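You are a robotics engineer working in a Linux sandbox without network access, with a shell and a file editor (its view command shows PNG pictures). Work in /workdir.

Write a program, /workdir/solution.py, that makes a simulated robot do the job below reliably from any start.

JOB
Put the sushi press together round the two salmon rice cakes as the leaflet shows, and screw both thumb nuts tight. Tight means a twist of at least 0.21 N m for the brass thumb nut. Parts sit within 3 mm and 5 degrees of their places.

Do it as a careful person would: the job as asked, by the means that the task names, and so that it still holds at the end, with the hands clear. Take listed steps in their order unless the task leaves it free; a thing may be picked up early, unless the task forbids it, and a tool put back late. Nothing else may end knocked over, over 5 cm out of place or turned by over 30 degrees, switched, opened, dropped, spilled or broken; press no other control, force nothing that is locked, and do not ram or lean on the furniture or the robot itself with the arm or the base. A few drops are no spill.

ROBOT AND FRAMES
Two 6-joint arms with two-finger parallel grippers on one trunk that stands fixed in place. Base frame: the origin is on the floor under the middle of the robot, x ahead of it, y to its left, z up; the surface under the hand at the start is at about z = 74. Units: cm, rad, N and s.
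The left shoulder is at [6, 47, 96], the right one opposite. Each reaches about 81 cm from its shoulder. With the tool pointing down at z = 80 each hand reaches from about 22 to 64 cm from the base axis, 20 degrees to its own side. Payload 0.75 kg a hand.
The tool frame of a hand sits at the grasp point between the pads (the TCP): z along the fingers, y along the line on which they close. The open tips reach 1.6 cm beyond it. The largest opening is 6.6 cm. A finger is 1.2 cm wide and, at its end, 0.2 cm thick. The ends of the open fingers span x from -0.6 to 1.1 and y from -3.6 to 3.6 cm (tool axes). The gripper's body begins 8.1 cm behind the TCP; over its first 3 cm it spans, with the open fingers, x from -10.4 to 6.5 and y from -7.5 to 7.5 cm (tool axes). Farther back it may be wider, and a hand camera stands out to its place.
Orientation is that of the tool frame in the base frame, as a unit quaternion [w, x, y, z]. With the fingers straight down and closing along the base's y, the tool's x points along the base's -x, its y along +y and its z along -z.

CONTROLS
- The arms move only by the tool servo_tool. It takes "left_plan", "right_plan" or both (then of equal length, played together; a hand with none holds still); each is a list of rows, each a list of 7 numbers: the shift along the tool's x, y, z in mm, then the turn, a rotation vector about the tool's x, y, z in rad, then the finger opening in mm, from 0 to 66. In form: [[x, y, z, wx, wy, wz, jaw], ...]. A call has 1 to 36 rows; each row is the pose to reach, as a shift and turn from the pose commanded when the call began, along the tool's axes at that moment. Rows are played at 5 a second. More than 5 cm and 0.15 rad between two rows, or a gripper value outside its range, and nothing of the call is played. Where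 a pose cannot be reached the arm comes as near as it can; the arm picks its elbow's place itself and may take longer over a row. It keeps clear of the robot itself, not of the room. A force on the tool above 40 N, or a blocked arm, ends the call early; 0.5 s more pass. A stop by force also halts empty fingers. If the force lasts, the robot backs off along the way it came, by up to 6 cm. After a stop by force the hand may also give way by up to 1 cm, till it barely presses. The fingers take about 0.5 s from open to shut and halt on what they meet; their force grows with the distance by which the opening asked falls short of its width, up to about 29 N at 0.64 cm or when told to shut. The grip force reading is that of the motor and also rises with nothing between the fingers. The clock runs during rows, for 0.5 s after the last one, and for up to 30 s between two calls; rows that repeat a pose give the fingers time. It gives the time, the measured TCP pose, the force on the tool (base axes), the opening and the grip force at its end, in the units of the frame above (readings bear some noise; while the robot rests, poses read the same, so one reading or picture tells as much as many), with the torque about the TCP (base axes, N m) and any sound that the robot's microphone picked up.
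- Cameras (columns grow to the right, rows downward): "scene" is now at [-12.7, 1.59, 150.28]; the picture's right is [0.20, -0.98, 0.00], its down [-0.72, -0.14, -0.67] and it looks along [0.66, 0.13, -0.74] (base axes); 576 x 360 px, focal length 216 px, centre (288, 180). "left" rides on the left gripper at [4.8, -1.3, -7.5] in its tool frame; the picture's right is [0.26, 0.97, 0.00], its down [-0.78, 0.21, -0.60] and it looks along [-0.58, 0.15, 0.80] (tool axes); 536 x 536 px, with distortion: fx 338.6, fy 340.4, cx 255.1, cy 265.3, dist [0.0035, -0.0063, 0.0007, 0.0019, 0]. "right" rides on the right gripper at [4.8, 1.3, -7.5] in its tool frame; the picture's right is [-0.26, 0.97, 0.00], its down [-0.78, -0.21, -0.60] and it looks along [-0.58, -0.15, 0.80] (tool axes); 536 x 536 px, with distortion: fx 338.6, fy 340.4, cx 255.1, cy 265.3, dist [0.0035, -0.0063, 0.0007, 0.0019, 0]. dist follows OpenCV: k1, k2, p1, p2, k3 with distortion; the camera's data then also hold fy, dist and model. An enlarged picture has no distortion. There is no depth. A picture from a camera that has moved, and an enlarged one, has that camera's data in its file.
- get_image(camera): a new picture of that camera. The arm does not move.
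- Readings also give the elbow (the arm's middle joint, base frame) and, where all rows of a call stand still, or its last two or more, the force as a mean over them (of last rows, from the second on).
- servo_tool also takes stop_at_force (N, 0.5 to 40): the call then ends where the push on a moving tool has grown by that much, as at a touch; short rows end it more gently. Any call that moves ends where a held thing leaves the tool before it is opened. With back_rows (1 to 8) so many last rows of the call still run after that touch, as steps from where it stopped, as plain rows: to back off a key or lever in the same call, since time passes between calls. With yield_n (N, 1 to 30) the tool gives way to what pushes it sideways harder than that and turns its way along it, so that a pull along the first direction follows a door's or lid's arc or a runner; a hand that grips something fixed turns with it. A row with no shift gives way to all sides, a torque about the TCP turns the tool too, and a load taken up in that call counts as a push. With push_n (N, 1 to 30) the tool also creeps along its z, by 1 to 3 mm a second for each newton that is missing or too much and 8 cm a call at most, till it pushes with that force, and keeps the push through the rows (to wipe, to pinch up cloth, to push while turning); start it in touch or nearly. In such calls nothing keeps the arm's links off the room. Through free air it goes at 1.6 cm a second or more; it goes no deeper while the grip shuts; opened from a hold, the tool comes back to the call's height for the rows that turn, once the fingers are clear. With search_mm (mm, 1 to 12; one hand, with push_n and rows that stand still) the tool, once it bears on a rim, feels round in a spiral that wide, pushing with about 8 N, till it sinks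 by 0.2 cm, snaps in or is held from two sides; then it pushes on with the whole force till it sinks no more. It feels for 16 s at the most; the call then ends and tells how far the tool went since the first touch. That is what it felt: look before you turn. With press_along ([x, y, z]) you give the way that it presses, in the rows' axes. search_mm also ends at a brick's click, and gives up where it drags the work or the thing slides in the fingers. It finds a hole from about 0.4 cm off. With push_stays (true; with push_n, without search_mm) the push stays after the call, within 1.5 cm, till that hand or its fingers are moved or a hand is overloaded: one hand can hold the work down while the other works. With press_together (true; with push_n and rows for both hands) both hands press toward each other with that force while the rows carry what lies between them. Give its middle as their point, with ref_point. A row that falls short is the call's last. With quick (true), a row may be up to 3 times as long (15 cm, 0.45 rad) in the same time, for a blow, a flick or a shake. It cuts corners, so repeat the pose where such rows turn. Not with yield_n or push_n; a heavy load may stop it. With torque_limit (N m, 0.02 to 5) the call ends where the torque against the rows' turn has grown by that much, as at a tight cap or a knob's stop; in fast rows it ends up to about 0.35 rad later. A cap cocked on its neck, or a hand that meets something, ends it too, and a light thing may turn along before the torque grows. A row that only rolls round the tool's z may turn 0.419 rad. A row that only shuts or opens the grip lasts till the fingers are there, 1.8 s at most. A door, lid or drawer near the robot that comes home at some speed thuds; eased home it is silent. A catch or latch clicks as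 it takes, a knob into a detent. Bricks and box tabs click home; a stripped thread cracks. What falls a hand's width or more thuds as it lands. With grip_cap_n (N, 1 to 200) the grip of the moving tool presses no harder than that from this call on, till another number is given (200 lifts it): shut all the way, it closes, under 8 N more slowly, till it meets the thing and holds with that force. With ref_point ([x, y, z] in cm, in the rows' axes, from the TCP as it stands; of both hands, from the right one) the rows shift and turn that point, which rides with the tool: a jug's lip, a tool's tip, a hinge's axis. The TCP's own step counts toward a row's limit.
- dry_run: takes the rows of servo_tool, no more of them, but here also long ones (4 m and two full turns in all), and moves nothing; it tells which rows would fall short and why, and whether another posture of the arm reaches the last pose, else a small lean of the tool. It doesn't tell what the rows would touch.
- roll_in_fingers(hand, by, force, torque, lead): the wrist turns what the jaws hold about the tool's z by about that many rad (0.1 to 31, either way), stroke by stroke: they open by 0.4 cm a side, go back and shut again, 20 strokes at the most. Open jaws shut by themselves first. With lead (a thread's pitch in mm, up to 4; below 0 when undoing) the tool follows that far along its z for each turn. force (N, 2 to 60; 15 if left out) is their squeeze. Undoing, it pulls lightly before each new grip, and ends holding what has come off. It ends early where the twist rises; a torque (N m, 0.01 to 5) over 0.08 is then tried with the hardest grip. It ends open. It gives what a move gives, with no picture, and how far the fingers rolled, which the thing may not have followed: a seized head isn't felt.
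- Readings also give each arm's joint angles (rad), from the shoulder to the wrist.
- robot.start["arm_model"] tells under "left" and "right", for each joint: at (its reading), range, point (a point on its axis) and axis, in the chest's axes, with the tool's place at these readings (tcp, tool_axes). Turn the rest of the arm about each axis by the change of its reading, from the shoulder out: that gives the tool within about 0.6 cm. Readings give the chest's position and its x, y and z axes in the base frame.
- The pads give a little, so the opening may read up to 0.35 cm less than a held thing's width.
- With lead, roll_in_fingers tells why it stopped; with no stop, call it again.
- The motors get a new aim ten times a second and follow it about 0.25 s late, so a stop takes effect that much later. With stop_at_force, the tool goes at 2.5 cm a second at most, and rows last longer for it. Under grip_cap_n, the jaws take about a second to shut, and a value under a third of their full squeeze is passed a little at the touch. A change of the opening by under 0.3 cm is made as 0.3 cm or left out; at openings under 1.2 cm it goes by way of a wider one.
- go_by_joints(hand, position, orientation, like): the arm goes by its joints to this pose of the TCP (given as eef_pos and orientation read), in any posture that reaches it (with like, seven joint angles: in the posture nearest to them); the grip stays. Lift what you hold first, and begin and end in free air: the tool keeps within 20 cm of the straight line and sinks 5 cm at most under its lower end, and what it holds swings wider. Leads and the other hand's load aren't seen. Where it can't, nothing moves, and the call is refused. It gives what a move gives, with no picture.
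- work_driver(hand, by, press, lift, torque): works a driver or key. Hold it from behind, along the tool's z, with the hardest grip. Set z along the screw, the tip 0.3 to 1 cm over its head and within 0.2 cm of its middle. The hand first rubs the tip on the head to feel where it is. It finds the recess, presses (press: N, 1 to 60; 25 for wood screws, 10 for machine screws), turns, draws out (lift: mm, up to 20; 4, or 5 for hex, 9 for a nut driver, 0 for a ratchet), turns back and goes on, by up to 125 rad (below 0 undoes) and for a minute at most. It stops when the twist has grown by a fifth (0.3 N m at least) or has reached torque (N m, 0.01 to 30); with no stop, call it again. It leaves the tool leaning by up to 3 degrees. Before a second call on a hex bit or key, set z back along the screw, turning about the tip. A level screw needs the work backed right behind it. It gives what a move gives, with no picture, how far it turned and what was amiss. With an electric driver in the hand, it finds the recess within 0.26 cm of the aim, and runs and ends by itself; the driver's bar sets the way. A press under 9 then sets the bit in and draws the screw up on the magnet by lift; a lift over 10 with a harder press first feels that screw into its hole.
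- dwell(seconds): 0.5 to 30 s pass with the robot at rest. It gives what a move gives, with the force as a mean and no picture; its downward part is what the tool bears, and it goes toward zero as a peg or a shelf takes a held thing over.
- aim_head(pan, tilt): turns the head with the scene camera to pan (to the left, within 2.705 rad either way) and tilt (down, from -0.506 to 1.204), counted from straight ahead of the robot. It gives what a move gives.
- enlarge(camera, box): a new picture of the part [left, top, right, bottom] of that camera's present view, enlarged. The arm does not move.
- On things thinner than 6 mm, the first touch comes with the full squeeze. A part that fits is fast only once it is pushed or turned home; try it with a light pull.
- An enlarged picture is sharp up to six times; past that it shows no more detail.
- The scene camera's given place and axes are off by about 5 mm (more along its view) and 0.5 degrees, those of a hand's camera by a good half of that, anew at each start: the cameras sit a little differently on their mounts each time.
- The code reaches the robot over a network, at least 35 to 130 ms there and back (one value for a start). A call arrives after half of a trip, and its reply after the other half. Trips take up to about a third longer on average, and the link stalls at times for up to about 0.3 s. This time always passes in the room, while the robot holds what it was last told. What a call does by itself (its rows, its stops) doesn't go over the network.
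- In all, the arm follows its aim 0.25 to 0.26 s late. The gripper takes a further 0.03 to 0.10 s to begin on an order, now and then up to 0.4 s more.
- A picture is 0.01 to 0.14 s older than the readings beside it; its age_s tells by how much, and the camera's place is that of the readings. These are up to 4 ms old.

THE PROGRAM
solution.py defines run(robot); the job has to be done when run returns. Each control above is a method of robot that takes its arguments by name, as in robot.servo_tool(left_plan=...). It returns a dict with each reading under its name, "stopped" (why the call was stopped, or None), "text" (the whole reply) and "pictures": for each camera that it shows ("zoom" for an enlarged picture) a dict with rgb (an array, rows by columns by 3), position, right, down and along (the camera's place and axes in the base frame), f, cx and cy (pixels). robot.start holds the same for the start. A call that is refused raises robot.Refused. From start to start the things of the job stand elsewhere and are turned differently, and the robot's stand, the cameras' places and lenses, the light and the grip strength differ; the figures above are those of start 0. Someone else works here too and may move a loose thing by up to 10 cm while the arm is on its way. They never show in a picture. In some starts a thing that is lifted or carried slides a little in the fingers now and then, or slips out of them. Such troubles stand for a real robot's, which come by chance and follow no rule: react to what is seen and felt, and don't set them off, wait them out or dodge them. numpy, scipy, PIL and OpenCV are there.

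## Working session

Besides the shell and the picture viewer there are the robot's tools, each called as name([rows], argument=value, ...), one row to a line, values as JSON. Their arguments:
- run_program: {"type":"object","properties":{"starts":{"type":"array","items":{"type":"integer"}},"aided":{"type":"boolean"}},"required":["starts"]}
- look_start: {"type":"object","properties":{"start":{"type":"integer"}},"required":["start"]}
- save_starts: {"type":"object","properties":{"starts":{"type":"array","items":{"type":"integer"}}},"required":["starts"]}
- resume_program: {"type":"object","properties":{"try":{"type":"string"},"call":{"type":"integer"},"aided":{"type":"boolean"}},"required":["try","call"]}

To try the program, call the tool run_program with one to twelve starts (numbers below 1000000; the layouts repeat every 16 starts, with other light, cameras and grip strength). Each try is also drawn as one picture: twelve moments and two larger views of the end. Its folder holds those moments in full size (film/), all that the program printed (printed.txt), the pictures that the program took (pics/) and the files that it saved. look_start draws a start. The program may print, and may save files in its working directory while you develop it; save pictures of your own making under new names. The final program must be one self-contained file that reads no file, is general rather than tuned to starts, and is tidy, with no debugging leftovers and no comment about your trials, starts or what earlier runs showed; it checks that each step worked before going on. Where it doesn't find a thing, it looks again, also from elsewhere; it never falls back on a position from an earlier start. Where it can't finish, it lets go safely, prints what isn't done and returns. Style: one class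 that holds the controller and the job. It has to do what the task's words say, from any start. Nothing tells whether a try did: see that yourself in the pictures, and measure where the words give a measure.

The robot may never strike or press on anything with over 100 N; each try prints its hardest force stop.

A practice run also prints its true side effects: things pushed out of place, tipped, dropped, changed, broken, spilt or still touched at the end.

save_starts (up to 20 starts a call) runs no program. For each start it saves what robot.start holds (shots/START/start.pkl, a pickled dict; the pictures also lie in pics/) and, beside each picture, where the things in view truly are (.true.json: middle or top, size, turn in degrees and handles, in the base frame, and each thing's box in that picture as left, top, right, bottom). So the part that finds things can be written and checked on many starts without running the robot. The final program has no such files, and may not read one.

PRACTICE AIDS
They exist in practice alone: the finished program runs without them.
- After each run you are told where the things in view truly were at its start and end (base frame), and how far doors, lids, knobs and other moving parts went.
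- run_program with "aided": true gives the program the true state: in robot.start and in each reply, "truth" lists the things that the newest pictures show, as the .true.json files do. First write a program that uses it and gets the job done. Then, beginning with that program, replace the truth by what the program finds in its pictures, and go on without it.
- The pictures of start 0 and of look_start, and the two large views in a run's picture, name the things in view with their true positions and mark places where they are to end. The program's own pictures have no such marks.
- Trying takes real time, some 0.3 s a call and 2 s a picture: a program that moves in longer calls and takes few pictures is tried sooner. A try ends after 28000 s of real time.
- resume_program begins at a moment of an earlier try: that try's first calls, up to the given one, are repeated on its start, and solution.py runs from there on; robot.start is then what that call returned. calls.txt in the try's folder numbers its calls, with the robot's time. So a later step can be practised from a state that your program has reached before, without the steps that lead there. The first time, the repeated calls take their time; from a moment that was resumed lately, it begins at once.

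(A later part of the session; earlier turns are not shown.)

```bash
cd /workdir/dev; cat p1_geom.py p2_see.py
```

```text
"""Assembles the sushi press with two arms.

Every part has a small 3-D model. The head camera finds the parts, and the hand cameras refine their
poses by fitting the models' edges to the pictures. One hand carries a part while the other watches it,
so that each part is lined up by what is seen and not by the joint readings. Units: cm, rad, N.
"""
from itertools import combinations, product
from types import SimpleNamespace as Record

import cv2
import numpy as np
from scipy.spatial import ConvexHull
from scipy.spatial.transform import Rotation

# ---------------------------------------------------------------- poses

TABLE_Z = 74.0
TABLE_FRONT = 22.5
X, Y, Z = np.eye(3)


def turn(rotvec):
    return cv2.Rodrigues(np.asarray(rotvec, float))[0]


def rotvec_of(R):
    return Rotation.from_matrix(R[:3, :3]).as_rotvec()


def pose(p=(0, 0, 0), R=None):
    T = np.eye(4)
    T[:3, 3] = p
    if R is not None:
        T[:3, :3] = R
    return T


def flat_pose(x, y, yaw, z=TABLE_Z):
    return pose((x, y, z), turn(Z * yaw))


def inverse(T):
    return pose(-T[:3, :3].T @ T[:3, 3], T[:3, :3].T)


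def carry(T, points):
    return np.asarray(points) @ T[:3, :3].T + T[:3, 3]


def shifted(T, shift):
    return pose(T[:3, 3] + shift, T[:3, :3])


def nudged(T, step, pivot=None):
    """T turned about pivot (else its origin) by step[3:] and shifted by step[:3], in world axes."""
    R, pivot = turn(step[3:]), T[:3, 3] if pivot is None else pivot
    return pose(pivot + R @ (T[:3, 3] - pivot) + step[:3], R @ T[:3, :3])


def difference(A, B):
    """The step that nudged() needs to bring B to A."""
    return np.r_[A[:3, 3] - B[:3, 3], rotvec_of(A[:3, :3] @ B[:3, :3].T)]


def line_of_poses(waypoints, step, swing=0.1):
    """Poses along straight lines between the waypoints, the first one left out."""
    poses = []
    for A, B in zip(waypoints, waypoints[1:]):
        whole = difference(B, A)
        count = int(np.ceil(max(length(whole[:3]) / step, length(whole[3:]) / swing) - 1e-6))
        poses += [nudged(A, whole * (i + 1) / count) for i in range(count)]
    return poses or [waypoints[-1]]


def yaw_of(T):
    return np.arctan2(T[1, 0], T[0, 0])


def wrap(angle, period=2 * np.pi):
    return (angle + period / 2) % period - period / 2


def unit(v):
    v = np.asarray(v, float)
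    return v / np.maximum(np.linalg.norm(v, axis=-1, keepdims=True), 1e-9)


def length(v):
    return float(np.linalg.norm(v))


# ---------------------------------------------------------------- models

GREY, PINE, CHERRY, LEAF, SALMON, BLUE, BRASS, BLACK, PAPER, STEEL, RICE = range(11)
CORNER, MARK, BARREL = range(3)
MOST_PLANES = 14

BASE_TOP, GROOVE_Y, GROOVE_FLOOR, LEAF_X = 2.25, 3.2, 1.65, 3.2
POST_X, POST_RADIUS, POST_SHOULDER, STUD_TOP = 11.21, 0.85, 9.25, 12.62
SLOT_X, BOARD_THICKNESS, LONG_HEIGHT, SHORT_HEIGHT = 6.4, 1.21, 4.79, 4.17
CAKE_SIDE, CAKE_HEIGHT, KNOB_RADIUS, BAR_WIDTH, BAR_HEIGHT = 4.7, 3.15, 1.29, 3.0, 1.58
NUT_RADIUS, NUT_HEIGHT = 1.46, 1.6
TIP_X, TIP_Z, FULL_OPENING = 0.39, 1.49, 6.6


def edge_rows(a, b, n1, n2, material, kind=CORNER, radius=0.0, beyond=-1):
    """Points along the edge a-b, with the two faces' normals (for a mark: the face's, and the way out)."""
    a, b = np.asarray(a, float), np.asarray(b, float)
    count = max(1, round(length(b - a) / 0.2))
    shares = (np.arange(count) + 0.5) / count
    rest = np.r_[unit(b - a), n1, n2, radius, kind, material, beyond, length(b - a) / count]
    return np.c_[a + shares[:, None] * (b - a), np.tile(rest, (count, 1))]


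def sides(outline):
    """Start, end and outward normal of each side of an anticlockwise outline."""
    a = np.asarray(outline, float)
    b = np.roll(a, -1, axis=0)
    return a, b, unit(b - a)[:, ::-1] * [1, -1]


def oblong(x0, x1, y0, y1):
    return [(x0, y0), (x1, y0), (x1, y1), (x0, y1)]


def ring(x, radius, count):
    angles = np.arange(count) * 2 * np.pi / count
    return np.c_[x + radius * np.cos(angles), radius * np.sin(angles)]


def hull(corners, material):
    """A convex solid: its planes, and its edges as two corners with the normals of the faces that meet there."""
    corners = np.asarray(corners, float)
    planes = np.unique(ConvexHull(corners).equations.round(6) + 0.0, axis=0) * [1, 1, 1, -1]
    touch = np.abs(corners @ planes[:, :3].T - planes[:, 3]) < 1e-3
    edges = [(corners[i], corners[j], *planes[touch[i] & touch[j], :3][:2])
             for i, j in combinations(range(len(corners)), 2) if np.sum(touch[i] & touch[j]) > 1]
    return Record(corners=corners, planes=planes, edges=edges, material=material)


def prism(outline, low, high, material, axes=(X, Y, Z)):
    flat = np.asarray(outline, float) @ axes[:2]
    return hull(np.r_[flat + low * axes[2], flat + high * axes[2]], material)


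def prism_edges(outline, low, high, material, radius=0.0, axes=(X, Y, Z), upright=True):
    a, b, normals = (part @ axes[:2] for part in sides(outline))
    rows = []
    for i in range(len(a)):
        for level, cap in ((low, -axes[2]), (high, axes[2])):
            rows.append(edge_rows(a[i] + level * axes[2], b[i] + level * axes[2], cap, normals[i], material, radius=radius))
        if upright and normals[i - 1] @ (b[i] - a[i]) < 0:
            rows.append(edge_rows(a[i] + low * axes[2], a[i] + high * axes[2], normals[i - 1], normals[i], material,
                                  radius=radius))
    return rows


def mark_edges(outline, level, material, beyond, face=Z):
    """The outline of a patch or a hole on a level face. A hole has the material of what lies beyond it."""
    return [edge_rows((*a, level), (*b, level), face, (*normal, 0), material, MARK, beyond=beyond)
            for a, b, normal in zip(*sides(outline))]


def barrel_edges(x, radius, low, high, material):
    return [edge_rows((x, 0, start), (x, 0, end), X, Y, material, BARREL, radius)
            for start, end in ((low, high), (high, low))]


def model(solids, edges=(), symmetry=np.pi):
    """Solids for hiding and touching, and edges for matching with pictures."""
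    rows = np.concatenate([np.zeros((0, 17)), *edges])
    skin = np.concatenate([np.linspace(a, b, 2 + int(length(b - a) / 0.7)) for s in solids for a, b, *_ in s.edges])
    low, high = skin.min(axis=0), skin.max(axis=0)
    return Record(solids=solids, planes=np.array([np.resize(s.planes, (MOST_PLANES, 4)) for s in solids]),
                  materials=np.array([s.material for s in solids]), skin=np.unique(skin.round(2), axis=0),
                  low=low, high=high, middle=(low + high) / 2, reach=length(high - low) / 2, symmetry=symmetry,
                  point=rows[:, 0:3], tangent=rows[:, 3:6], n1=rows[:, 6:9], n2=rows[:, 9:12], radius=rows[:, 12],
                  kind=rows[:, 13].astype(int), material=rows[:, 14].astype(int), beyond=rows[:, 15].astype(int),
                  span=rows[:, 16])


def base_model():
    plate = oblong(-13.5, 13.5, -6, 6)
    solids, edges = [prism(plate, 0, BASE_TOP, CHERRY)], prism_edges(plate, 0, BASE_TOP, CHERRY, 0.03)
    for side in (-1, 1):
        post, leaf = side * POST_X, oblong(side * LEAF_X - 2.4, side * LEAF_X + 2.4, -2.5, 2.5)
        solids += [prism(leaf, BASE_TOP - 0.2, BASE_TOP + 0.005, LEAF),
                   prism(ring(post, POST_RADIUS, 8), BASE_TOP, POST_SHOULDER, STEEL),
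                   prism(ring(post, 0.38, 8), POST_SHOULDER, STUD_TOP, STEEL)]
        edges += mark_edges(leaf, BASE_TOP, LEAF, CHERRY)
        edges += mark_edges(oblong(-8.9, 8.9, side * GROOVE_Y - 0.64, side * GROOVE_Y + 0.64), BASE_TOP, CHERRY, CHERRY)
        edges += barrel_edges(post, POST_RADIUS, BASE_TOP + 1, POST_SHOULDER, STEEL)
        edges += barrel_edges(post, 0.37, POST_SHOULDER + 0.3, STUD_TOP - 0.2, STEEL)
        edges += prism_edges(ring(post, POST_RADIUS, 16), 0, POST_SHOULDER, STEEL, upright=False)[1::2]
        edges += prism_edges(ring(post, 0.26, 12), 0, STUD_TOP, STEEL, upright=False)[1::2]
    return model(solids, edges)


def board_model(half, height, slots, depth, slots_up):
    axes, slot, chamfer, thick = (X, Z, Y), 0.655, 0.16, BOARD_THICKNESS / 2
    outline, ends = [(-half, 0), (half, 0), (half, height)], [half]
    for x in sorted(slots, reverse=True):
        outline += [(x + slot + chamfer, height), (x + slot, height - chamfer), (x + slot, height - depth),
                    (x - slot, height - depth), (x - slot, height - chamfer), (x - slot - chamfer, height)]
        ends += [x + slot, x - slot]
    outline.append((-half, height))
    ends.append(-half)
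    pieces = [oblong(-half, half, 0, height - depth)]
    pieces += [oblong(ends[i + 1], ends[i], 0, height) for i in range(0, len(ends), 2)]
    if not slots_up:
        outline, *pieces = ([(x, height - z) for x, z in reversed(shape)] for shape in [outline, *pieces])
    return model([prism(piece, -thick, thick, PINE, axes) for piece in pieces],
                 prism_edges(outline, -thick, thick, PINE, 0.04, axes))


def bar_model():
    plank = oblong(-13, 13, -BAR_WIDTH / 2, BAR_WIDTH / 2)
    edges = prism_edges(plank, 0, BAR_HEIGHT, CHERRY, 0.03)
    for x, (level, face) in product((-POST_X, POST_X), ((0, -Z), (BAR_HEIGHT, Z))):
        edges += mark_edges(ring(x, 0.48, 16), level, CHERRY, CHERRY, face)
    return model([prism(plank, 0, BAR_HEIGHT, CHERRY)], edges)


def block_model():
    square, plate, top = oblong(-2.5, 2.5, -2.5, 2.5), 1.19, 3.5
    return model([prism(square, 0, plate, PINE), prism(ring(0, KNOB_RADIUS, 12), plate, top, CHERRY)],
                 prism_edges(square, 0, plate, PINE, 0.04) + barrel_edges(0, KNOB_RADIUS, plate, top - 0.1, CHERRY)
                 + prism_edges(ring(0, KNOB_RADIUS, 32), plate, top, CHERRY, 0.03, upright=False), np.pi / 2)


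def cake_model():
    square, rice = oblong(*np.array([-1, 1, -1, 1]) * CAKE_SIDE / 2), CAKE_HEIGHT - 0.55
    return model([prism(square, 0, rice, RICE), prism(square, rice, CAKE_HEIGHT, SALMON)],
                 prism_edges(square, rice, CAKE_HEIGHT, SALMON, 0.15) + prism_edges(square, 0, rice, RICE)[0::3], np.pi / 2)


def nut_model():
    boss = 0.3
    return model([prism(ring(0, NUT_RADIUS, 12), 0, NUT_HEIGHT, BRASS)],
                 prism_edges(ring(0, NUT_RADIUS, 36), boss, NUT_HEIGHT, BRASS, upright=False)
                 + barrel_edges(0, NUT_RADIUS, boss, NUT_HEIGHT, BRASS)
                 + mark_edges(ring(0, 0.4, 16), NUT_HEIGHT, BRASS, BRASS), 0.0)


def finger_model(side):
    """A wedge in the tool's frame, with the inside of its tip at y = 0."""
    def section(back):
        return [(x, side * y, TIP_Z - back) for x in (TIP_X - 0.495 - 0.36 * back, TIP_X + 0.495 + 0.188 * back)
                for y in (0.1 * back, 0.176 + 0.484 * back)]

    root = [(x, side * y, TIP_Z - 9) for x in (-3, 3) for y in (0.9, 2.7)]
    return model([hull(section(0) + section(4.8), BLACK), hull(section(4.8) + root, BLACK)],
                 [edge_rows(*edge, BLACK) for edge in hull(section(0) + section(2.5), BLACK).edges
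                  if max(edge[0][2], edge[1][2]) > 0])


def palm_model():
    boxes = [(-2.6, 2.6, -7.5, 7.5, -11.3, -7.8), (-3.6, 3.2, -3.2, 3.2, -22, -10), (-11, -3, -2.3, 2.3, -14.7, -9.3),
             (2, 6.6, -2.2, 2.2, -10, -7.6)]
    return model([prism(oblong(*box[:4]), *box[4:], BLACK) for box in boxes])


def plain_model(outline, low, high, material, radius=0.0, axes=(X, Y, Z)):
    return model([prism(outline, low, high, material, axes)], prism_edges(outline, low, high, material, radius, axes))


MODELS = {
    "base": base_model(), "bar": bar_model(), "block": block_model(), "cake": cake_model(), "nut": nut_model(),
    "long board": board_model(8.78, LONG_HEIGHT, (-SLOT_X, 0, SLOT_X), 2.18, True),
    "short board": board_model(5.37, SHORT_HEIGHT, (-GROOVE_Y, GROOVE_Y), 2.12, False),
    "platter": plain_model(oblong(-8.25, 8.25, -3.9, 3.9), 0, 0.8, BLUE, 0.15),
    "leaflet": plain_model([(-9.65, 0), (9.65, 0), (0, 26.5)], -21, 21, PAPER, axes=(Y, Z, X)),
    "finger+": finger_model(1), "finger-": finger_model(-1), "palm": palm_model(),
}


def new_thing(name, T, trusted=True):
    """Only the edges of trusted things are matched with pictures; the others just hide what is behind them."""
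    return Record(name=name, model=MODELS[name], T=T, trusted=trusted, seat=None, support=0.0, seen=0)


def middle_of(thing):
    return carry(thing.T, thing.model.middle)


def gripper_things(T, opening):
    return [new_thing(name, T @ pose(Y * side * opening / 2), False)
            for name, side in (("finger+", 1), ("finger-", -1), ("palm", 0))]


def bulk(things):
    """The things as one obstacle: points on their edges, and the planes of their solids."""
    planes = []
    for thing in things:
        normals = thing.model.planes[..., :3] @ thing.T[:3, :3].T
        planes.append(np.dstack([normals, thing.model.planes[..., 3] + normals @ thing.T[:3, 3]]))
    corners = [carry(thing.T, solid.corners) for thing in things for solid in thing.model.solids]
    return Record(points=np.concatenate([carry(thing.T, thing.model.skin) for thing in things]),
                  planes=np.concatenate(planes), low=np.array([c.min(axis=0) for c in corners]),
                  high=np.array([c.max(axis=0) for c in corners]))


def gap_to_points(body, points, far):
    gap = far
    points = points[np.all((points > body.low.min(axis=0) - far) & (points < body.high.max(axis=0) + far), axis=1)]
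    if len(points):
        for i in np.flatnonzero(np.all((body.low < points.max(axis=0) + far) & (body.high > points.min(axis=0) - far), axis=1)):
            gap = min(gap, np.min(np.max(body.planes[i, :, :3] @ points.T - body.planes[i, :, 3:], axis=0)))
    return gap


def gap_between(mover, T, fixed, far=3.0, table=True):
    """The least distance, up to far, from a bulk at pose T to a fixed bulk and the table."""
    points = carry(T, mover.points)
    gap = min(gap_to_points(fixed, points, far), gap_to_points(mover, carry(inverse(T), fixed.points), far))
    return min(gap, points[:, 2].min() - TABLE_Z) if table else gap
from p1_geom import *  # DEV
# ---------------------------------------------------------------- pictures

# For each colour: mean, spread and correlations of log(R/G), log(B/G) and log brightness, against the table's grey.
COLOURS = {
    GREY: ((0.0, 0.0, -0.1), (0.03, 0.03, 0.25), (-0.5, 0.0, 0.0)),
    PINE: ((0.14, -0.21, 0.0), (0.035, 0.048, 0.35), (-0.6, -0.25, 0.4)),
    CHERRY: ((0.36, -0.24, -0.5), (0.055, 0.055, 0.32), (-0.65, 0.05, 0.25)),
    LEAF: ((-0.38, -0.6, -0.38), (0.07, 0.09, 0.25), (0.6, 0.2, 0.2)),
    SALMON: ((0.47, -0.34, 0.04), (0.11, 0.11, 0.18), (-0.88, -0.6, 0.55)),
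    BLUE: ((-0.15, 0.27, -0.62), (0.06, 0.06, 0.28), (-0.8, 0.3, -0.25)),
    BRASS: ((0.17, -0.52, -0.38), (0.04, 0.1, 0.33), (-0.5, 0.2, 0.1)),
    BLACK: ((0.01, 0.0, -1.2), (0.05, 0.045, 0.27), (-0.4, 0.0, 0.0)),
    PAPER: ((0.03, -0.01, 0.38), (0.03, 0.03, 0.11), (-0.5, 0.0, 0.0)),
}
# The colours in which each material may show.
LOOKS = {m: [m] for m in COLOURS} | {GREY: [GREY, PAPER], STEEL: [GREY, PAPER, BLACK], RICE: [GREY, PAPER]}
< truncated lines 334-337 >
...white) + np.float32(0.04))
    return np.stack([logs[..., 0] - logs[..., 1], logs[..., 2] - logs[..., 1], logs.mean(axis=-1)], axis=-1)


def colour_odds(rgb, white):
    """How well each pixel suits each material, from 0 to 1."""
    features = np.ascontiguousarray(colour_features(rgb, white).reshape(-1, 3).T)
    odds = np.empty((len(COLOURS), features.shape[1]), np.float32)
    for colour, (mean, spread, (a, b, c)) in COLOURS.items():
        covariance = np.outer(spread, spread) * [[1, a, b], [a, 1, c], [b, c, 1]]
        whiten = np.linalg.inv(np.linalg.cholesky(covariance)).astype(np.float32)
        off = whiten @ (features - np.float32(mean)[:, None])
        odds[colour] = np.linalg.det(whiten) * (1 + np.sum(off * off, axis=0) / 8) ** -5.5
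    odds /= odds.sum(axis=0) + 1e-5
    return np.array([odds[LOOKS[m]].sum(axis=0) for m in range(len(LOOKS))]).reshape(-1, *rgb.shape[:2])


def nearest_rotation(columns):
    u, _, vt = np.linalg.svd(np.array(columns).T)
    return u @ vt


def camera_pose(picture):
    return pose(picture["position"], nearest_rotation([picture["right"], picture["down"], picture["along"]]))


def new_view(picture, camera):
    """A picture freed of distortion. camera.T is where it is believed to have been taken from."""
    K = np.array([[picture["f"], 0, picture["cx"]], [0, picture.get("fy", picture["f"]), picture["cy"]], [0, 0, 1]])
    rgb = picture["rgb"].astype(np.float32)
    if np.any(picture.get("dist", 0)):
        maps = cv2.initUndistortRectifyMap(K, np.array(picture["dist"], float), None, K, rgb.shape[1::-1], cv2.CV_32FC1)
        rgb = cv2.remap(rgb, *maps, cv2.INTER_LINEAR, borderMode=cv2.BORDER_REPLICATE)
    return Record(camera=camera, focal=np.diag(K)[:2], centre=K[:2, 2] - 0.5, size=np.array(rgb.shape[1::-1]),
                  rgb=cv2.GaussianBlur(rgb, (0, 0), 0.7), odds=None)


def project(view, points):
    """Pixels and depths of world points."""
    local = (points - view.camera.T[:3, 3]) @ view.camera.T[:3, :3]
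    return local[..., :2] / np.maximum(local[..., 2:], 0.5) * view.focal + view.centre, local[..., 2]


def rays(view, pixels):
    local = (np.asarray(pixels, float) - view.centre) / view.focal
    return np.concatenate([local, np.ones_like(local[..., :1])], axis=-1) @ view.camera.T[:3, :3].T


def on_level(view, pixels, z):
    eye, way = view.camera.T[:3, 3], rays(view, pixels)
    return eye + way * ((z - eye[2]) / np.minimum(way[..., 2:], -1e-3))


def in_picture(view, pixels, margin=0):
    return np.all((pixels >= margin) & (pixels <= view.size - 1 - margin), axis=-1)


def odds_at(view, material, pixels):
    at = np.clip(np.rint(pixels), 0, view.size - 1).astype(int)
    return view.odds[material, at[..., 1], at[..., 0]]


def table_white(view, things, known=None):
    """The colour of the bare table in this picture, or the known one where too little of it shows."""
    grid = np.stack(np.meshgrid(np.arange(4, view.size[0], 12), np.arange(4, view.size[1], 12)), axis=-1).reshape(-1, 2)
    spots = on_level(view, grid, TABLE_Z)
    bare = (spots[:, 0] > TABLE_FRONT + 2) & (spots[:, 0] < 80) & (np.abs(spots[:, 1]) < 55)
    bare &= np.isinf(first_hit(view.camera.T[:3, 3], spots, things)[0])
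    seen = view.rgb[grid[bare, 1], grid[bare, 0]]
    if known is None:
        known = np.median(seen[seen.sum(axis=1) > 0.6 * np.percentile(seen.sum(axis=1), 75)], axis=0)
    white = known
    for tolerance in (0.15, 0.08):
        features = colour_features(seen, white)
        like = (np.abs(features[:, :2]).max(axis=1) < tolerance) & (features[:, 2] > -0.5)
        if like.sum() < 60:
            return known
        white = np.median(seen[like], axis=0)
    return white


def first_hit(eye, targets, things, inset=0.0):
    """Where each ray from eye through a target first meets a thing (1 is the target), and the material there."""
    nearest, material = np.full(len(targets), np.inf), np.full(len(targets), GREY)
    ways = unit(targets - eye)
    for thing in things:
        shape, middle = thing.model, middle_of(thing) - eye
        near = np.flatnonzero(middle @ middle - (ways @ middle) ** 2 < shape.reach ** 2)
        if not len(near):
            continue
        planes = shape.planes[:, :max(len(s.planes) for s in shape.solids)]
        rate = planes[..., :3] @ ((targets[near] - eye) @ thing.T[:3, :3]).T
        rate[np.abs(rate) < 1e-9] = 1e-9
        cross = (planes[..., 3] - inset - planes[..., :3] @ ((eye - thing.T[:3, 3]) @ thing.T[:3, :3]))[..., None] / rate
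        enter, leave = np.where(rate < 0, cross, -np.inf).max(axis=1), np.where(rate > 0, cross, np.inf).min(axis=1)
        enter[(enter >= leave) | (enter < 0.05)] = np.inf
        which, reach = enter.argmin(axis=0), enter.min(axis=0)
        closer = reach < nearest[near]
        nearest[near[closer]], material[near[closer]] = reach[closer], shape.materials[which[closer]]
    return nearest, material


def dot(a, b):
    return np.einsum("ij,ij->i", a, b)


def visible_edges(view, subjects, things, spacing=5.0):
    """Points on the edges of the subjects that should show, with the materials inside and outside of them."""
    def joined(key, convert=lambda thing, values: values):
        return np.concatenate([convert(thing, getattr(thing.model, key)) for thing in subjects])

    eye = view.camera.T[:3, 3]
    owner = np.repeat(np.arange(len(subjects)), [len(thing.model.point) for thing in subjects])
    point = joined("point", lambda thing, values: carry(thing.T, values))
    pixel, depth = project(view, point)
    ahead = (depth > 2) & in_picture(view, pixel, -20)
    owner, point = owner[ahead], point[ahead]
    tangent, n1, n2 = (joined(key, lambda thing, values: values @ thing.T[:3, :3].T)[ahead] for key in ("tangent", "n1", "n2"))
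    radius, kind, material, beyond, span = (joined(key)[ahead] for key in ("radius", "kind", "material", "beyond", "span"))
    sight = unit(eye - point)
    face1, face2, bend = dot(n1, sight), dot(n2, sight), dot(n1, n2)
    corner, mark, barrel = (kind == k for k in (CORNER, MARK, BARREL))
    crease = corner & (face1 > 0) & (face2 > 0)
    across = unit(np.cross(tangent, sight))
    lit = np.where((n1[:, 2] > n2[:, 2])[:, None], n2 - n1, n1 - n2)
    outward = np.where(mark[:, None], n2, np.where(crease[:, None], lit, n1 + n2))
    across *= np.where(barrel | (dot(across, outward) > 0), 1, -1)[:, None]
    point = point - (corner * radius / (1 + bend + 1e-6))[:, None] * (n1 + n2)
    point += radius[:, None] * np.where(crease[:, None], unit(n1 + n2), across)
    pixel, depth = project(view, point)
    run = project(view, point + tangent * span[:, None])[0] - pixel
    shown = barrel | (mark & (face1 > 0.15)) | (corner & (np.maximum(face1, face2) > 0))
    shown &= ~crease | ((np.minimum(face1, face2) > 0.15) & (bend < 0.5) & (material != BLACK))
    shown &= in_picture(view, pixel, 4)
    passed = np.floor(np.cumsum(np.linalg.norm(run, axis=1) * shown) / spacing)
    keep = np.flatnonzero(shown & (np.diff(passed, prepend=-1) > 0))
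    keep = keep[first_hit(eye, point[keep], things, 0.06)[0] > 1 - 0.1 / depth[keep]]
    normal = unit(run[keep])[:, ::-1] * [1, -1]
    normal *= np.sign(dot(normal, project(view, point[keep] + 0.05 * across[keep])[0] - pixel[keep]))[:, None]
    inside, outside = material[keep], first_hit(eye, eye + rays(view, pixel[keep] + 3 * normal), things)[1]
    outside = np.where(mark[keep], beyond[keep], np.where(crease[keep], inside, outside))
    step = np.where(mark[keep] & (inside == outside), 1, 0) - (crease & (np.abs(n1[:, 2] - n2[:, 2]) > 0.7))[keep]
    return Record(view=view, owner=owner[keep], point=point[keep], pixel=pixel[keep], normal=normal, inside=inside,
                  outside=outside, step=step, outline=(inside != outside) & (outside != BLACK) & (inside < STEEL))


def match_edges(edges, reach):
    """Gives each edge point the likeliest edge in the picture along its normal, and a weight for it."""
    view, steps = edges.view, np.arange(-reach - 4, reach + 5)
    line = (edges.pixel[:, None] + steps[:, None] * edges.normal[:, None]).astype(np.float32)
    colour = np.sqrt(cv2.remap(view.rgb, line[..., 0], line[..., 1], cv2.INTER_LINEAR, borderMode=cv2.BORDER_REPLICATE))
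    slope = colour[:, 4:-2] - colour[:, 2:-4]
    brighter = slope.sum(axis=2) * edges.step[:, None]
    strength = np.where(edges.step[:, None] != 0, np.maximum(brighter, 0) / 3 ** 0.5, np.linalg.norm(slope, axis=2))
    own, other = odds_at(view, edges.inside[:, None], line), odds_at(view, edges.outside[:, None], line)
    black = odds_at(view, BLACK, line) * ~np.isin(edges.inside, (STEEL, BLACK))[:, None]
    hole = (edges.step > 0)[:, None]
    own = np.where(hole, own + black, own)
    plain = (edges.outside == GREY)[:, None] & (edges.inside < STEEL)[:, None]
    other = np.where(plain, np.maximum(other, 0.5 * (1 - own - black)), other)
    suits = (own[:, :-8] + own[:, 1:-7] + own[:, 2:-6]) * (other[:, 6:-2] + other[:, 7:-1] + other[:, 8:]) / 9
    before, peak, after = strength[:, :-2], strength[:, 1:-1], strength[:, 2:]
    quality = (peak >= before) * (peak > after) * peak ** 2 / (peak ** 2 + 0.6 ** 2) * suits
    quality *= in_picture(view, line[:, 4:-4], 2) & (edges.outside != BLACK)[:, None]
    best = np.argmax(quality * np.sqrt(peak) * np.exp(-0.5 * (steps[4:-4] / (0.7 * reach)) ** 2), axis=1)
    at = (np.arange(len(best)), best)
    fraction = 0.5 * (before[at] - after[at]) / np.minimum(before[at] - 2 * peak[at] + after[at], -1e-6)
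    edges.found = edges.pixel + (best - reach + np.clip(fraction, -0.5, 0.5))[:, None] * edges.normal
    edges.weight = np.where(quality[at] > 0.1, quality[at], 0) * np.where(edges.inside == edges.outside, 0.5, 1.0)
    edges.hidden = (black[:, reach:reach + 9].max(axis=1) > 0.6) & ~hole[:, 0]


# ---------------------------------------------------------------- fitting models to pictures

def among(item, items):
    return any(item is other for other in items)


def without(items, *unwanted):
    return [item for item in items if not among(item, unwanted)]


def covariance_of(spread, axes=np.eye(3)):
    both = np.kron(np.eye(2), axes)
    return both @ np.diag(np.square(spread) + 1e-10) @ both.T


def on_table(shift, swing):
    return covariance_of([shift, shift, 0, 0, 0, swing])


def freedom(bodies, pivot, covariance):
    """Lets cameras and things move as one, about a pivot, by about as much as the covariance says."""
    return Record(bodies=bodies, pivot=np.array(pivot), covariance=covariance, total=np.zeros(6))


def use_freedom(free, step):
    for body in free.bodies:
        body.T = nudged(body.T, step, free.pivot + free.total[:3])
    free.total = free.total + step


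def pixel_gain(edges, subjects, free, directions):
    """How far each edge point moves along a direction in the picture for each of a freedom's six steps."""
    view = edges.view
    pixel, depth = project(view, edges.point)
    gain = np.c_[directions * view.focal, -dot(directions, pixel - view.centre)] / depth[:, None] @ view.camera.T[:3, :3].T
    sign = np.array([among(thing, free.bodies) for thing in subjects], float)[edges.owner] - among(view.camera, free.bodies)
    return sign[:, None] * np.c_[gain, np.cross(edges.point - free.pivot - free.total[:3], gain)]


def align_coarsely(views, subjects, things, free):
    """Searches one freedom for the step that lays the outlines best on their colours."""
    parts = []
    for view in views:
        edges = visible_edges(view, subjects, things, 9.0)
        gain = np.stack([pixel_gain(edges, subjects, free, np.tile(axis, (len(edges.point), 1))) for axis in np.eye(2)], axis=1)
        use = np.flatnonzero(edges.outline & gain.any(axis=(1, 2)))
        use = use[::1 + len(use) // 100]
        parts.append((view, edges.inside[use], edges.pixel[use], edges.normal[use], gain[use].reshape(-1, 6)))
    root, dice = np.linalg.cholesky(free.covariance), np.random.default_rng(0)
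    best = np.zeros((1, 6))
    for scale, band in ((1.3, 7), (0.5, 5), (0.2, 4), (0.08, 3)):
        draws = np.r_[best, np.repeat(best, 600 // len(best), axis=0) + scale * dice.standard_normal((600, 6))]
        score = -0.5 * np.sum(draws ** 2, axis=1)
        for view, inside, pixel, normal, gain in parts:
            at = pixel + (draws @ root.T @ gain.T).reshape(len(draws), -1, 2)
            contrast = odds_at(view, inside, at - band * normal) - odds_at(view, inside, at + band * normal)
            score += np.sum(contrast * in_picture(view, at), axis=1)
        best = draws[np.argsort(-score)[:6]]
    use_freedom(free, root @ best[0])


def fit(views, subjects, things, freedoms, reaches=(9, 6, 4, 3)):
    """Uses the freedoms to lay the subjects' edges on those in the pictures.

    Each subject gets .seen, the number of its outline points that should show, and .support, the share of them found.
    """
    stiffness = np.zeros((6 * len(freedoms),) * 2)
    for i, free in enumerate(freedoms):
        stiffness[6 * i:6 * i + 6, 6 * i:6 * i + 6] = np.linalg.inv(free.covariance)
    for reach in reaches:
        matches = [edges for edges in (visible_edges(view, subjects, things, 5.0 if reach < 6 else 8.0) for view in views)
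                   if len(edges.point)]
        for edges in matches:
            match_edges(edges, reach)
            edges.gain = np.hstack([pixel_gain(edges, subjects, free, edges.normal) for free in freedoms])
            edges.noise = np.hypot(1.5, 0.06 * edges.view.focal[0] / project(edges.view, edges.point)[1])
            edges.miss = edges.offset = dot(edges.found - edges.pixel, edges.normal)
        for scale in (0.6, 0.45, 0.35, 0.25):
            normal, pull = stiffness.copy(), -stiffness @ np.concatenate([free.total for free in freedoms])
            for edges in matches:
                tolerance = np.maximum(scale * reach, 0.6 * edges.noise)
                weighted = edges.gain.T * (edges.weight / (1 + (edges.miss / tolerance) ** 2) ** 2 / edges.noise ** 2)
                normal, pull = normal + weighted @ edges.gain, pull + weighted @ edges.offset
            step = np.linalg.solve(normal, pull)
            for edges in matches:
                edges.miss = edges.offset - edges.gain @ step
        for i, free in enumerate(freedoms):
            use_freedom(free, step[6 * i:6 * i + 6])
    remaining = np.linalg.inv(normal)
    for i, free in enumerate(freedoms):
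        free.remaining = remaining[6 * i:6 * i + 6, 6 * i:6 * i + 6]
    found, expected = np.zeros((2, len(subjects)))
    for edges in matches:
        good = (edges.weight > 0.1) & (np.abs(edges.miss) < edges.noise)
        found += np.bincount(edges.owner, good & edges.outline, len(subjects))
        expected += np.bincount(edges.owner, (good | ~edges.hidden) & edges.outline, len(subjects))
    for thing, hits, count in zip(subjects, found, expected):
        thing.seen, thing.support = count, hits / max(count, 1)
    return matches
```

```bash
cd /workdir/dev; cat p3_find.py p4_arm.py
```

```text
from p2_see import *  # DEV
# ---------------------------------------------------------------- finding things

WANTED = {"leaflet": 1, "base": 1, "bar": 1, "cake": 2, "platter": 1, "block": 2, "long board": 2, "short board": 3, "nut": 2}


def resting_pose(shape, R, level=TABLE_Z):
    """The pose of a model turned by R, with its middle over the origin and its lowest point on the level."""
    middle = R @ shape.middle
    return pose((-middle[0], -middle[1], level - np.min(shape.skin @ R[2])), R)


def silhouette(view, things, corner=(0, 0), size=None):
    """The material that the things show in each pixel of a window, and -1 elsewhere."""
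    picture = np.full(tuple(view.size if size is None else size)[::-1], -1, np.int16)
    solids = [(carry(thing.T, solid.corners), solid.material) for thing in things for solid in thing.model.solids]
    for corners, material in sorted(solids, key=lambda solid: solid[0][:, 2].max()):
        outline = cv2.convexHull(np.rint((project(view, corners)[0] - corner) * 16).astype(np.int32))
        cv2.fillConvexPoly(picture, outline, int(material), cv2.LINE_8, 4)
    return picture


def on_work_area(points):
    return (points[..., 0] > TABLE_FRONT) & (points[..., 0] < 88) & (np.abs(points[..., 1] - 5) < 58)


def reduced(view, factor):
    odds = view.odds[:, factor // 2::factor, factor // 2::factor]
    return Record(camera=view.camera, focal=view.focal / factor, centre=(view.centre - factor // 2) / factor,
                  size=np.array(odds.shape[:0:-1]), odds=odds)


def likely_places(view, name, rest, known, count):
    """Poses of a thing, resting as given, whose silhouettes suit the colours that the known things leave over."""
    shape = MODELS[name]
    view = reduced(view, 1 + int(shape.reach / 8))
    colours = [m for m in dict.fromkeys(shape.materials) if m < STEEL]
    covered = silhouette(view, known)
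    spare = {m: view.odds[m] * (1 - cv2.dilate(np.uint8(covered == m), np.ones((3, 3), np.uint8))) for m in colours}
    rows, columns = np.nonzero(spare[colours[-1]] > 0.6)
    level = carry(rest, shape.middle)[2]
    spots, cell = on_level(view, np.c_[columns, rows], level), max(8.0, 0.8 * shape.reach)
    cells, sizes = np.unique(np.rint(spots[on_work_area(spots), :2] / cell), axis=0, return_counts=True)
    margin = 200
    inner = {m: np.pad(np.maximum(spare[m], np.float32(0.4) * (covered >= 0)), margin) for m in colours}
    outer = np.pad(sum(spare.values()), margin)
    yaws = np.arange(0, (shape.symmetry if rest[2, 2] > 0.9 else 2 * np.pi) + 1e-3, min(0.2, 0.9 / shape.reach))
    places = []
    for x, y in cells[sizes > 8] * cell:
        centre, depth = project(view, np.array([x, y, level]))
        half, slack = (int(size * view.focal[0] / depth) + 4 for size in (shape.reach, 0.55 * cell))
        corner = np.rint(centre).astype(int) - half
        left, top = corner - slack + margin
        window = np.s_[top:top + 2 * (half + slack) + 1, left:left + 2 * (half + slack) + 1]
        if min(left, top) < 0 or outer[window].shape != (2 * (half + slack) + 1,) * 2:
            continue
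        for yaw in yaws:
            T = flat_pose(x, y, yaw, 0) @ rest
            drawn = silhouette(view, [new_thing(name, T)], corner, (2 * half + 1,) * 2)
            rim = np.float32(cv2.dilate(np.uint8(drawn >= 0), np.ones((7, 7), np.uint8)) & (drawn < 0))
            score = sum(cv2.matchTemplate(inner[m][window], np.float32(drawn == m), cv2.TM_CCORR) for m in colours)
            score /= max(1, np.isin(drawn, colours).sum())
            score -= 0.5 * cv2.matchTemplate(outer[window], rim, cv2.TM_CCORR) / rim.sum()
            _, best, _, at = cv2.minMaxLoc(score)
            spot = on_level(view, centre + at - slack, level)
            if best > 0.42 and on_work_area(spot):
                places.append((best, shifted(T, spot - (x, y, level))))
    chosen = []
    for _, T in sorted(places, key=lambda place: -place[0]):
        if len(chosen) < count and all(mismatch(shape, T, other) > 2 for other in chosen):
            chosen.append(T)
    return chosen


def like_poses(shape, T):
    """The poses in which a thing looks the same as at T."""
    return [T @ flat_pose(0, 0, yaw, 0) for yaw in np.arange(0, 6.2, shape.symmetry or np.pi / 12)]


def nearest_like(shape, goal, T):
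    """Of the poses that look like the goal, the one nearest to T."""
    R = goal[:3, :3].T @ T[:3, :3]
    yaw = np.arctan2(R[1, 0] - R[0, 1], R[0, 0] + R[1, 1])
    return goal @ flat_pose(0, 0, yaw - wrap(yaw, shape.symmetry) if shape.symmetry else yaw, 0)


def mismatch(shape, T, goal):
    """How far the farthest point of a thing at T is from where it would be at the goal."""
    return np.linalg.norm(carry(T, shape.skin) - carry(nearest_like(shape, goal, T), shape.skin), axis=1).max()


def colour_share(view, thing, things):
    """How well the pixels in which the thing should show suit its colours."""
    rows, columns = np.nonzero(silhouette(view, [thing])[::2, ::2] >= 0)
    pixels, eye = 2 * np.c_[columns, rows], view.camera.T[:3, 3]
    targets = eye + rays(view, pixels)
    reach, material = first_hit(eye, targets, [thing], 0.08)
    shown = (reach < first_hit(eye, targets, without(things, thing))[0]) & (material < STEEL)
    return odds_at(view, material[shown], pixels[shown]).mean() if shown.any() else 0.0


def overlaps(thing, others):
    return bool(others) and gap_between(bulk([thing]), np.eye(4), bulk(others), 1, False) < -0.4


def find(name, rests, views, known, count):
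    """Up to count things of this kind that show in the views (the first is the widest) besides the known ones."""
    found = []
    while len(found) < count:
        tried = []
        for rest in rests:
            for T in likely_places(views[0], name, rest, known + found, 4):
                thing = new_thing(name, T)
                things = known + found + [thing]
                fit(views, [thing], things, [freedom([thing], middle_of(thing), on_table(1.0, 0.2))], (8, 5, 3))
                if thing.seen > 10 and not overlaps(thing, known + found):
                    tried.append((thing.support * colour_share(views[0], thing, things), thing))
        merit, thing = max(tried, key=lambda entry: entry[0], default=(0, None))
        DEBUG.append((name, [round(float(m), 2) for m, _ in tried]))  # DEV
        if merit < 0.5:
            break
        found.append(thing)
    return found


DEBUG = []  # DEV
from p3_find import *  # DEV
# ---------------------------------------------------------------- arms

HANDS = ("left", "right")
JOINTS = [0, 1, 3, 4, 5, 6]
ARM_LINK, WRIST_TO_TOOL, FARTHEST = 30.3, 20.0, 59.3
JOINT_STIFFNESS = np.array([55.0, 65.0, 70.0, 20.0, 40.0, 10.0])  # N m a radian


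def new_arm(start, hand):
    """An arm's six moving joints, and what is believed about it.

    .error holds the offsets of the joint readings and a remaining step of the tool; .doubt is its covariance.
    """
    description, chest = start["arm_model"][hand], np.array(start["chest position"])
    at, limits, points, axes = (np.array(description[key], float)[JOINTS] for key in ("at", "range", "point", "axis"))
    return Record(name=hand, side=1 if hand == "left" else -1, at=at, limits=limits, points=points + chest, axes=unit(axes),
                  tool=pose(description["tcp"] + chest, nearest_rotation(description["tool_axes"])),
                  shoulder=points[1] + chest, q=at, command=None, jaw=FULL_OPENING, width=FULL_OPENING, error=np.zeros(12),
                  doubt=np.diag(np.square([0.012, 0.015, 0.025, 0.035, 0.035, 0.05, 0.6, 0.6, 0.2, 0.003, 0.003, 0.003])),
                  mount=inverse(pose_in(start, hand)) @ camera_pose(start["pictures"][hand]), load=None, hold=None)


def pose_in(reply, hand):
    return pose(reply[hand + "_eef_pos"], Rotation.from_quat(np.roll(reply[hand + "_orientation"], -1)).as_matrix())


def forward(arm, q):
    """The tool's pose at these joint angles, and its Jacobian (shift, then turn)."""
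    R, p, axes, points = np.eye(3), np.zeros(3), np.empty((6, 3)), np.empty((6, 3))
    for j in range(6):
        axes[j], points[j] = R @ arm.axes[j], R @ arm.points[j] + p
        R = R @ turn(arm.axes[j] * (q[j] - arm.at[j]))
        p = points[j] - R @ arm.points[j]
    T = pose(p, R) @ arm.tool
    return T, np.c_[np.cross(axes, T[:3, 3] - points), axes].T


def joints_for(arm, T, q):
    """Joint angles near q that put the tool at T, and how far (cm) they miss it."""
    scale = np.array([1, 1, 1, 20, 20, 20.0])
    for _ in range(30):
        reached, J = forward(arm, q)
        miss = difference(T, reached) * scale
        if length(miss) < 0.003:
            break
        J = J * scale[:, None]
        step = np.linalg.solve(J.T @ J + 0.3 * np.eye(6), J.T @ miss)
        q = np.clip(q + step / max(1.0, np.abs(step).max() / 0.4), *arm.limits.T)
    return q, length(miss)


def tool_of(arm):
    """Where the tool is believed to be in truth."""
    return nudged(forward(arm, arm.q + arm.error[:6])[0], arm.error[6:])


def readings_for(arm, T, q):
    """The joint readings near q at which the tool is truly at T."""
    true, miss = joints_for(arm, nudged(T, -arm.error[6:]), q + arm.error[:6])
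    return true - arm.error[:6], miss


def friction_band(arm, q):
    """Middle and half width of the band in which each joint comes to rest, counted from its command."""
    beyond = length((wrist_of(forward(arm, q)[0]) - arm.shoulder)[:2]) - 45
    return (np.array([0, 17.5 + 0.33 * beyond, 6, 0, 0, 0]) / 1000, np.array([2.5, 11.5 + 0.15 * beyond, 5.5, 1, 1.5, 1]) / 1000)


def error_gain(arm):
    return np.hstack([forward(arm, arm.q + arm.error[:6])[1], np.eye(6)])


def add_doubt(arm, shift, swing):
    arm.doubt[6:, 6:] += covariance_of([shift] * 3 + [swing] * 3)


def hand_freedom(arm, bodies):
    gain = error_gain(arm)
    return freedom(bodies, tool_of(arm)[:3, 3], gain @ arm.doubt @ gain.T)


def learn_from(arm, free):
    """Shares out what a fit found about the tool's pose among the arm's errors."""
    share = arm.doubt @ error_gain(arm).T @ np.linalg.inv(free.covariance)
    arm.error = arm.error + share @ free.total
    arm.doubt = arm.doubt - share @ (free.covariance - free.remaining) @ share.T
    add_doubt(arm, 0.04, 0.002)


def wrist_of(T):
    return T[..., :3, 3] - WRIST_TO_TOOL * T[..., :3, 2]


def strain(arm, T, headroom=0.0):
    """A cost for stretching and twisting to the tool poses T; infinite where they are out of reach."""
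    line = wrist_of(T) - arm.shoulder
    distance = np.linalg.norm(line, axis=-1)
    stretch = np.maximum(distance, np.linalg.norm(line + Z * headroom, axis=-1))
    across = unit(np.cross(Z, line))
    sag = np.sqrt(np.maximum(ARM_LINK ** 2 - distance ** 2 / 4, 0))[..., None]
    forearm = unit(line / 2 - sag * np.cross(unit(line), across))
    bend = np.arccos(np.clip(np.sum(forearm * T[..., :3, 2], axis=-1), -1, 1))
    hinge = unit(np.cross(forearm, T[..., :3, 2]))
    roll, twist = (np.arccos(np.clip(np.sum(hinge * axis, axis=-1), -1, 1)) for axis in (across, T[..., :3, 1]))
    cost = (np.maximum(stretch - 53, 0) / 3.5) ** 2 + (twist / 1.7) ** 4 + (roll / 1.3) ** 4 + (np.maximum(0.6 - bend, 0) / 0.2) ** 2
    possible = (stretch < FARTHEST) & (np.linalg.norm(line[..., :2], axis=-1) > 17)
    return np.where(possible & (twist < 2.6) & (roll < 2.0) & (bend > 0.2) & (bend < 2.05), cost, np.inf)


def within_reach(arm, T):
    """T, drawn level toward the shoulder as far as the arm's length demands."""
    line = wrist_of(T) - arm.shoulder
    spare = np.sqrt((FARTHEST - 0.3) ** 2 - line[2] ** 2) - length(line[:2])
    return shifted(T, min(spare, 0) * unit(line * [1, 1, 0]))


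def arm_things(arm):
    return gripper_things(tool_of(arm), arm.width)
```

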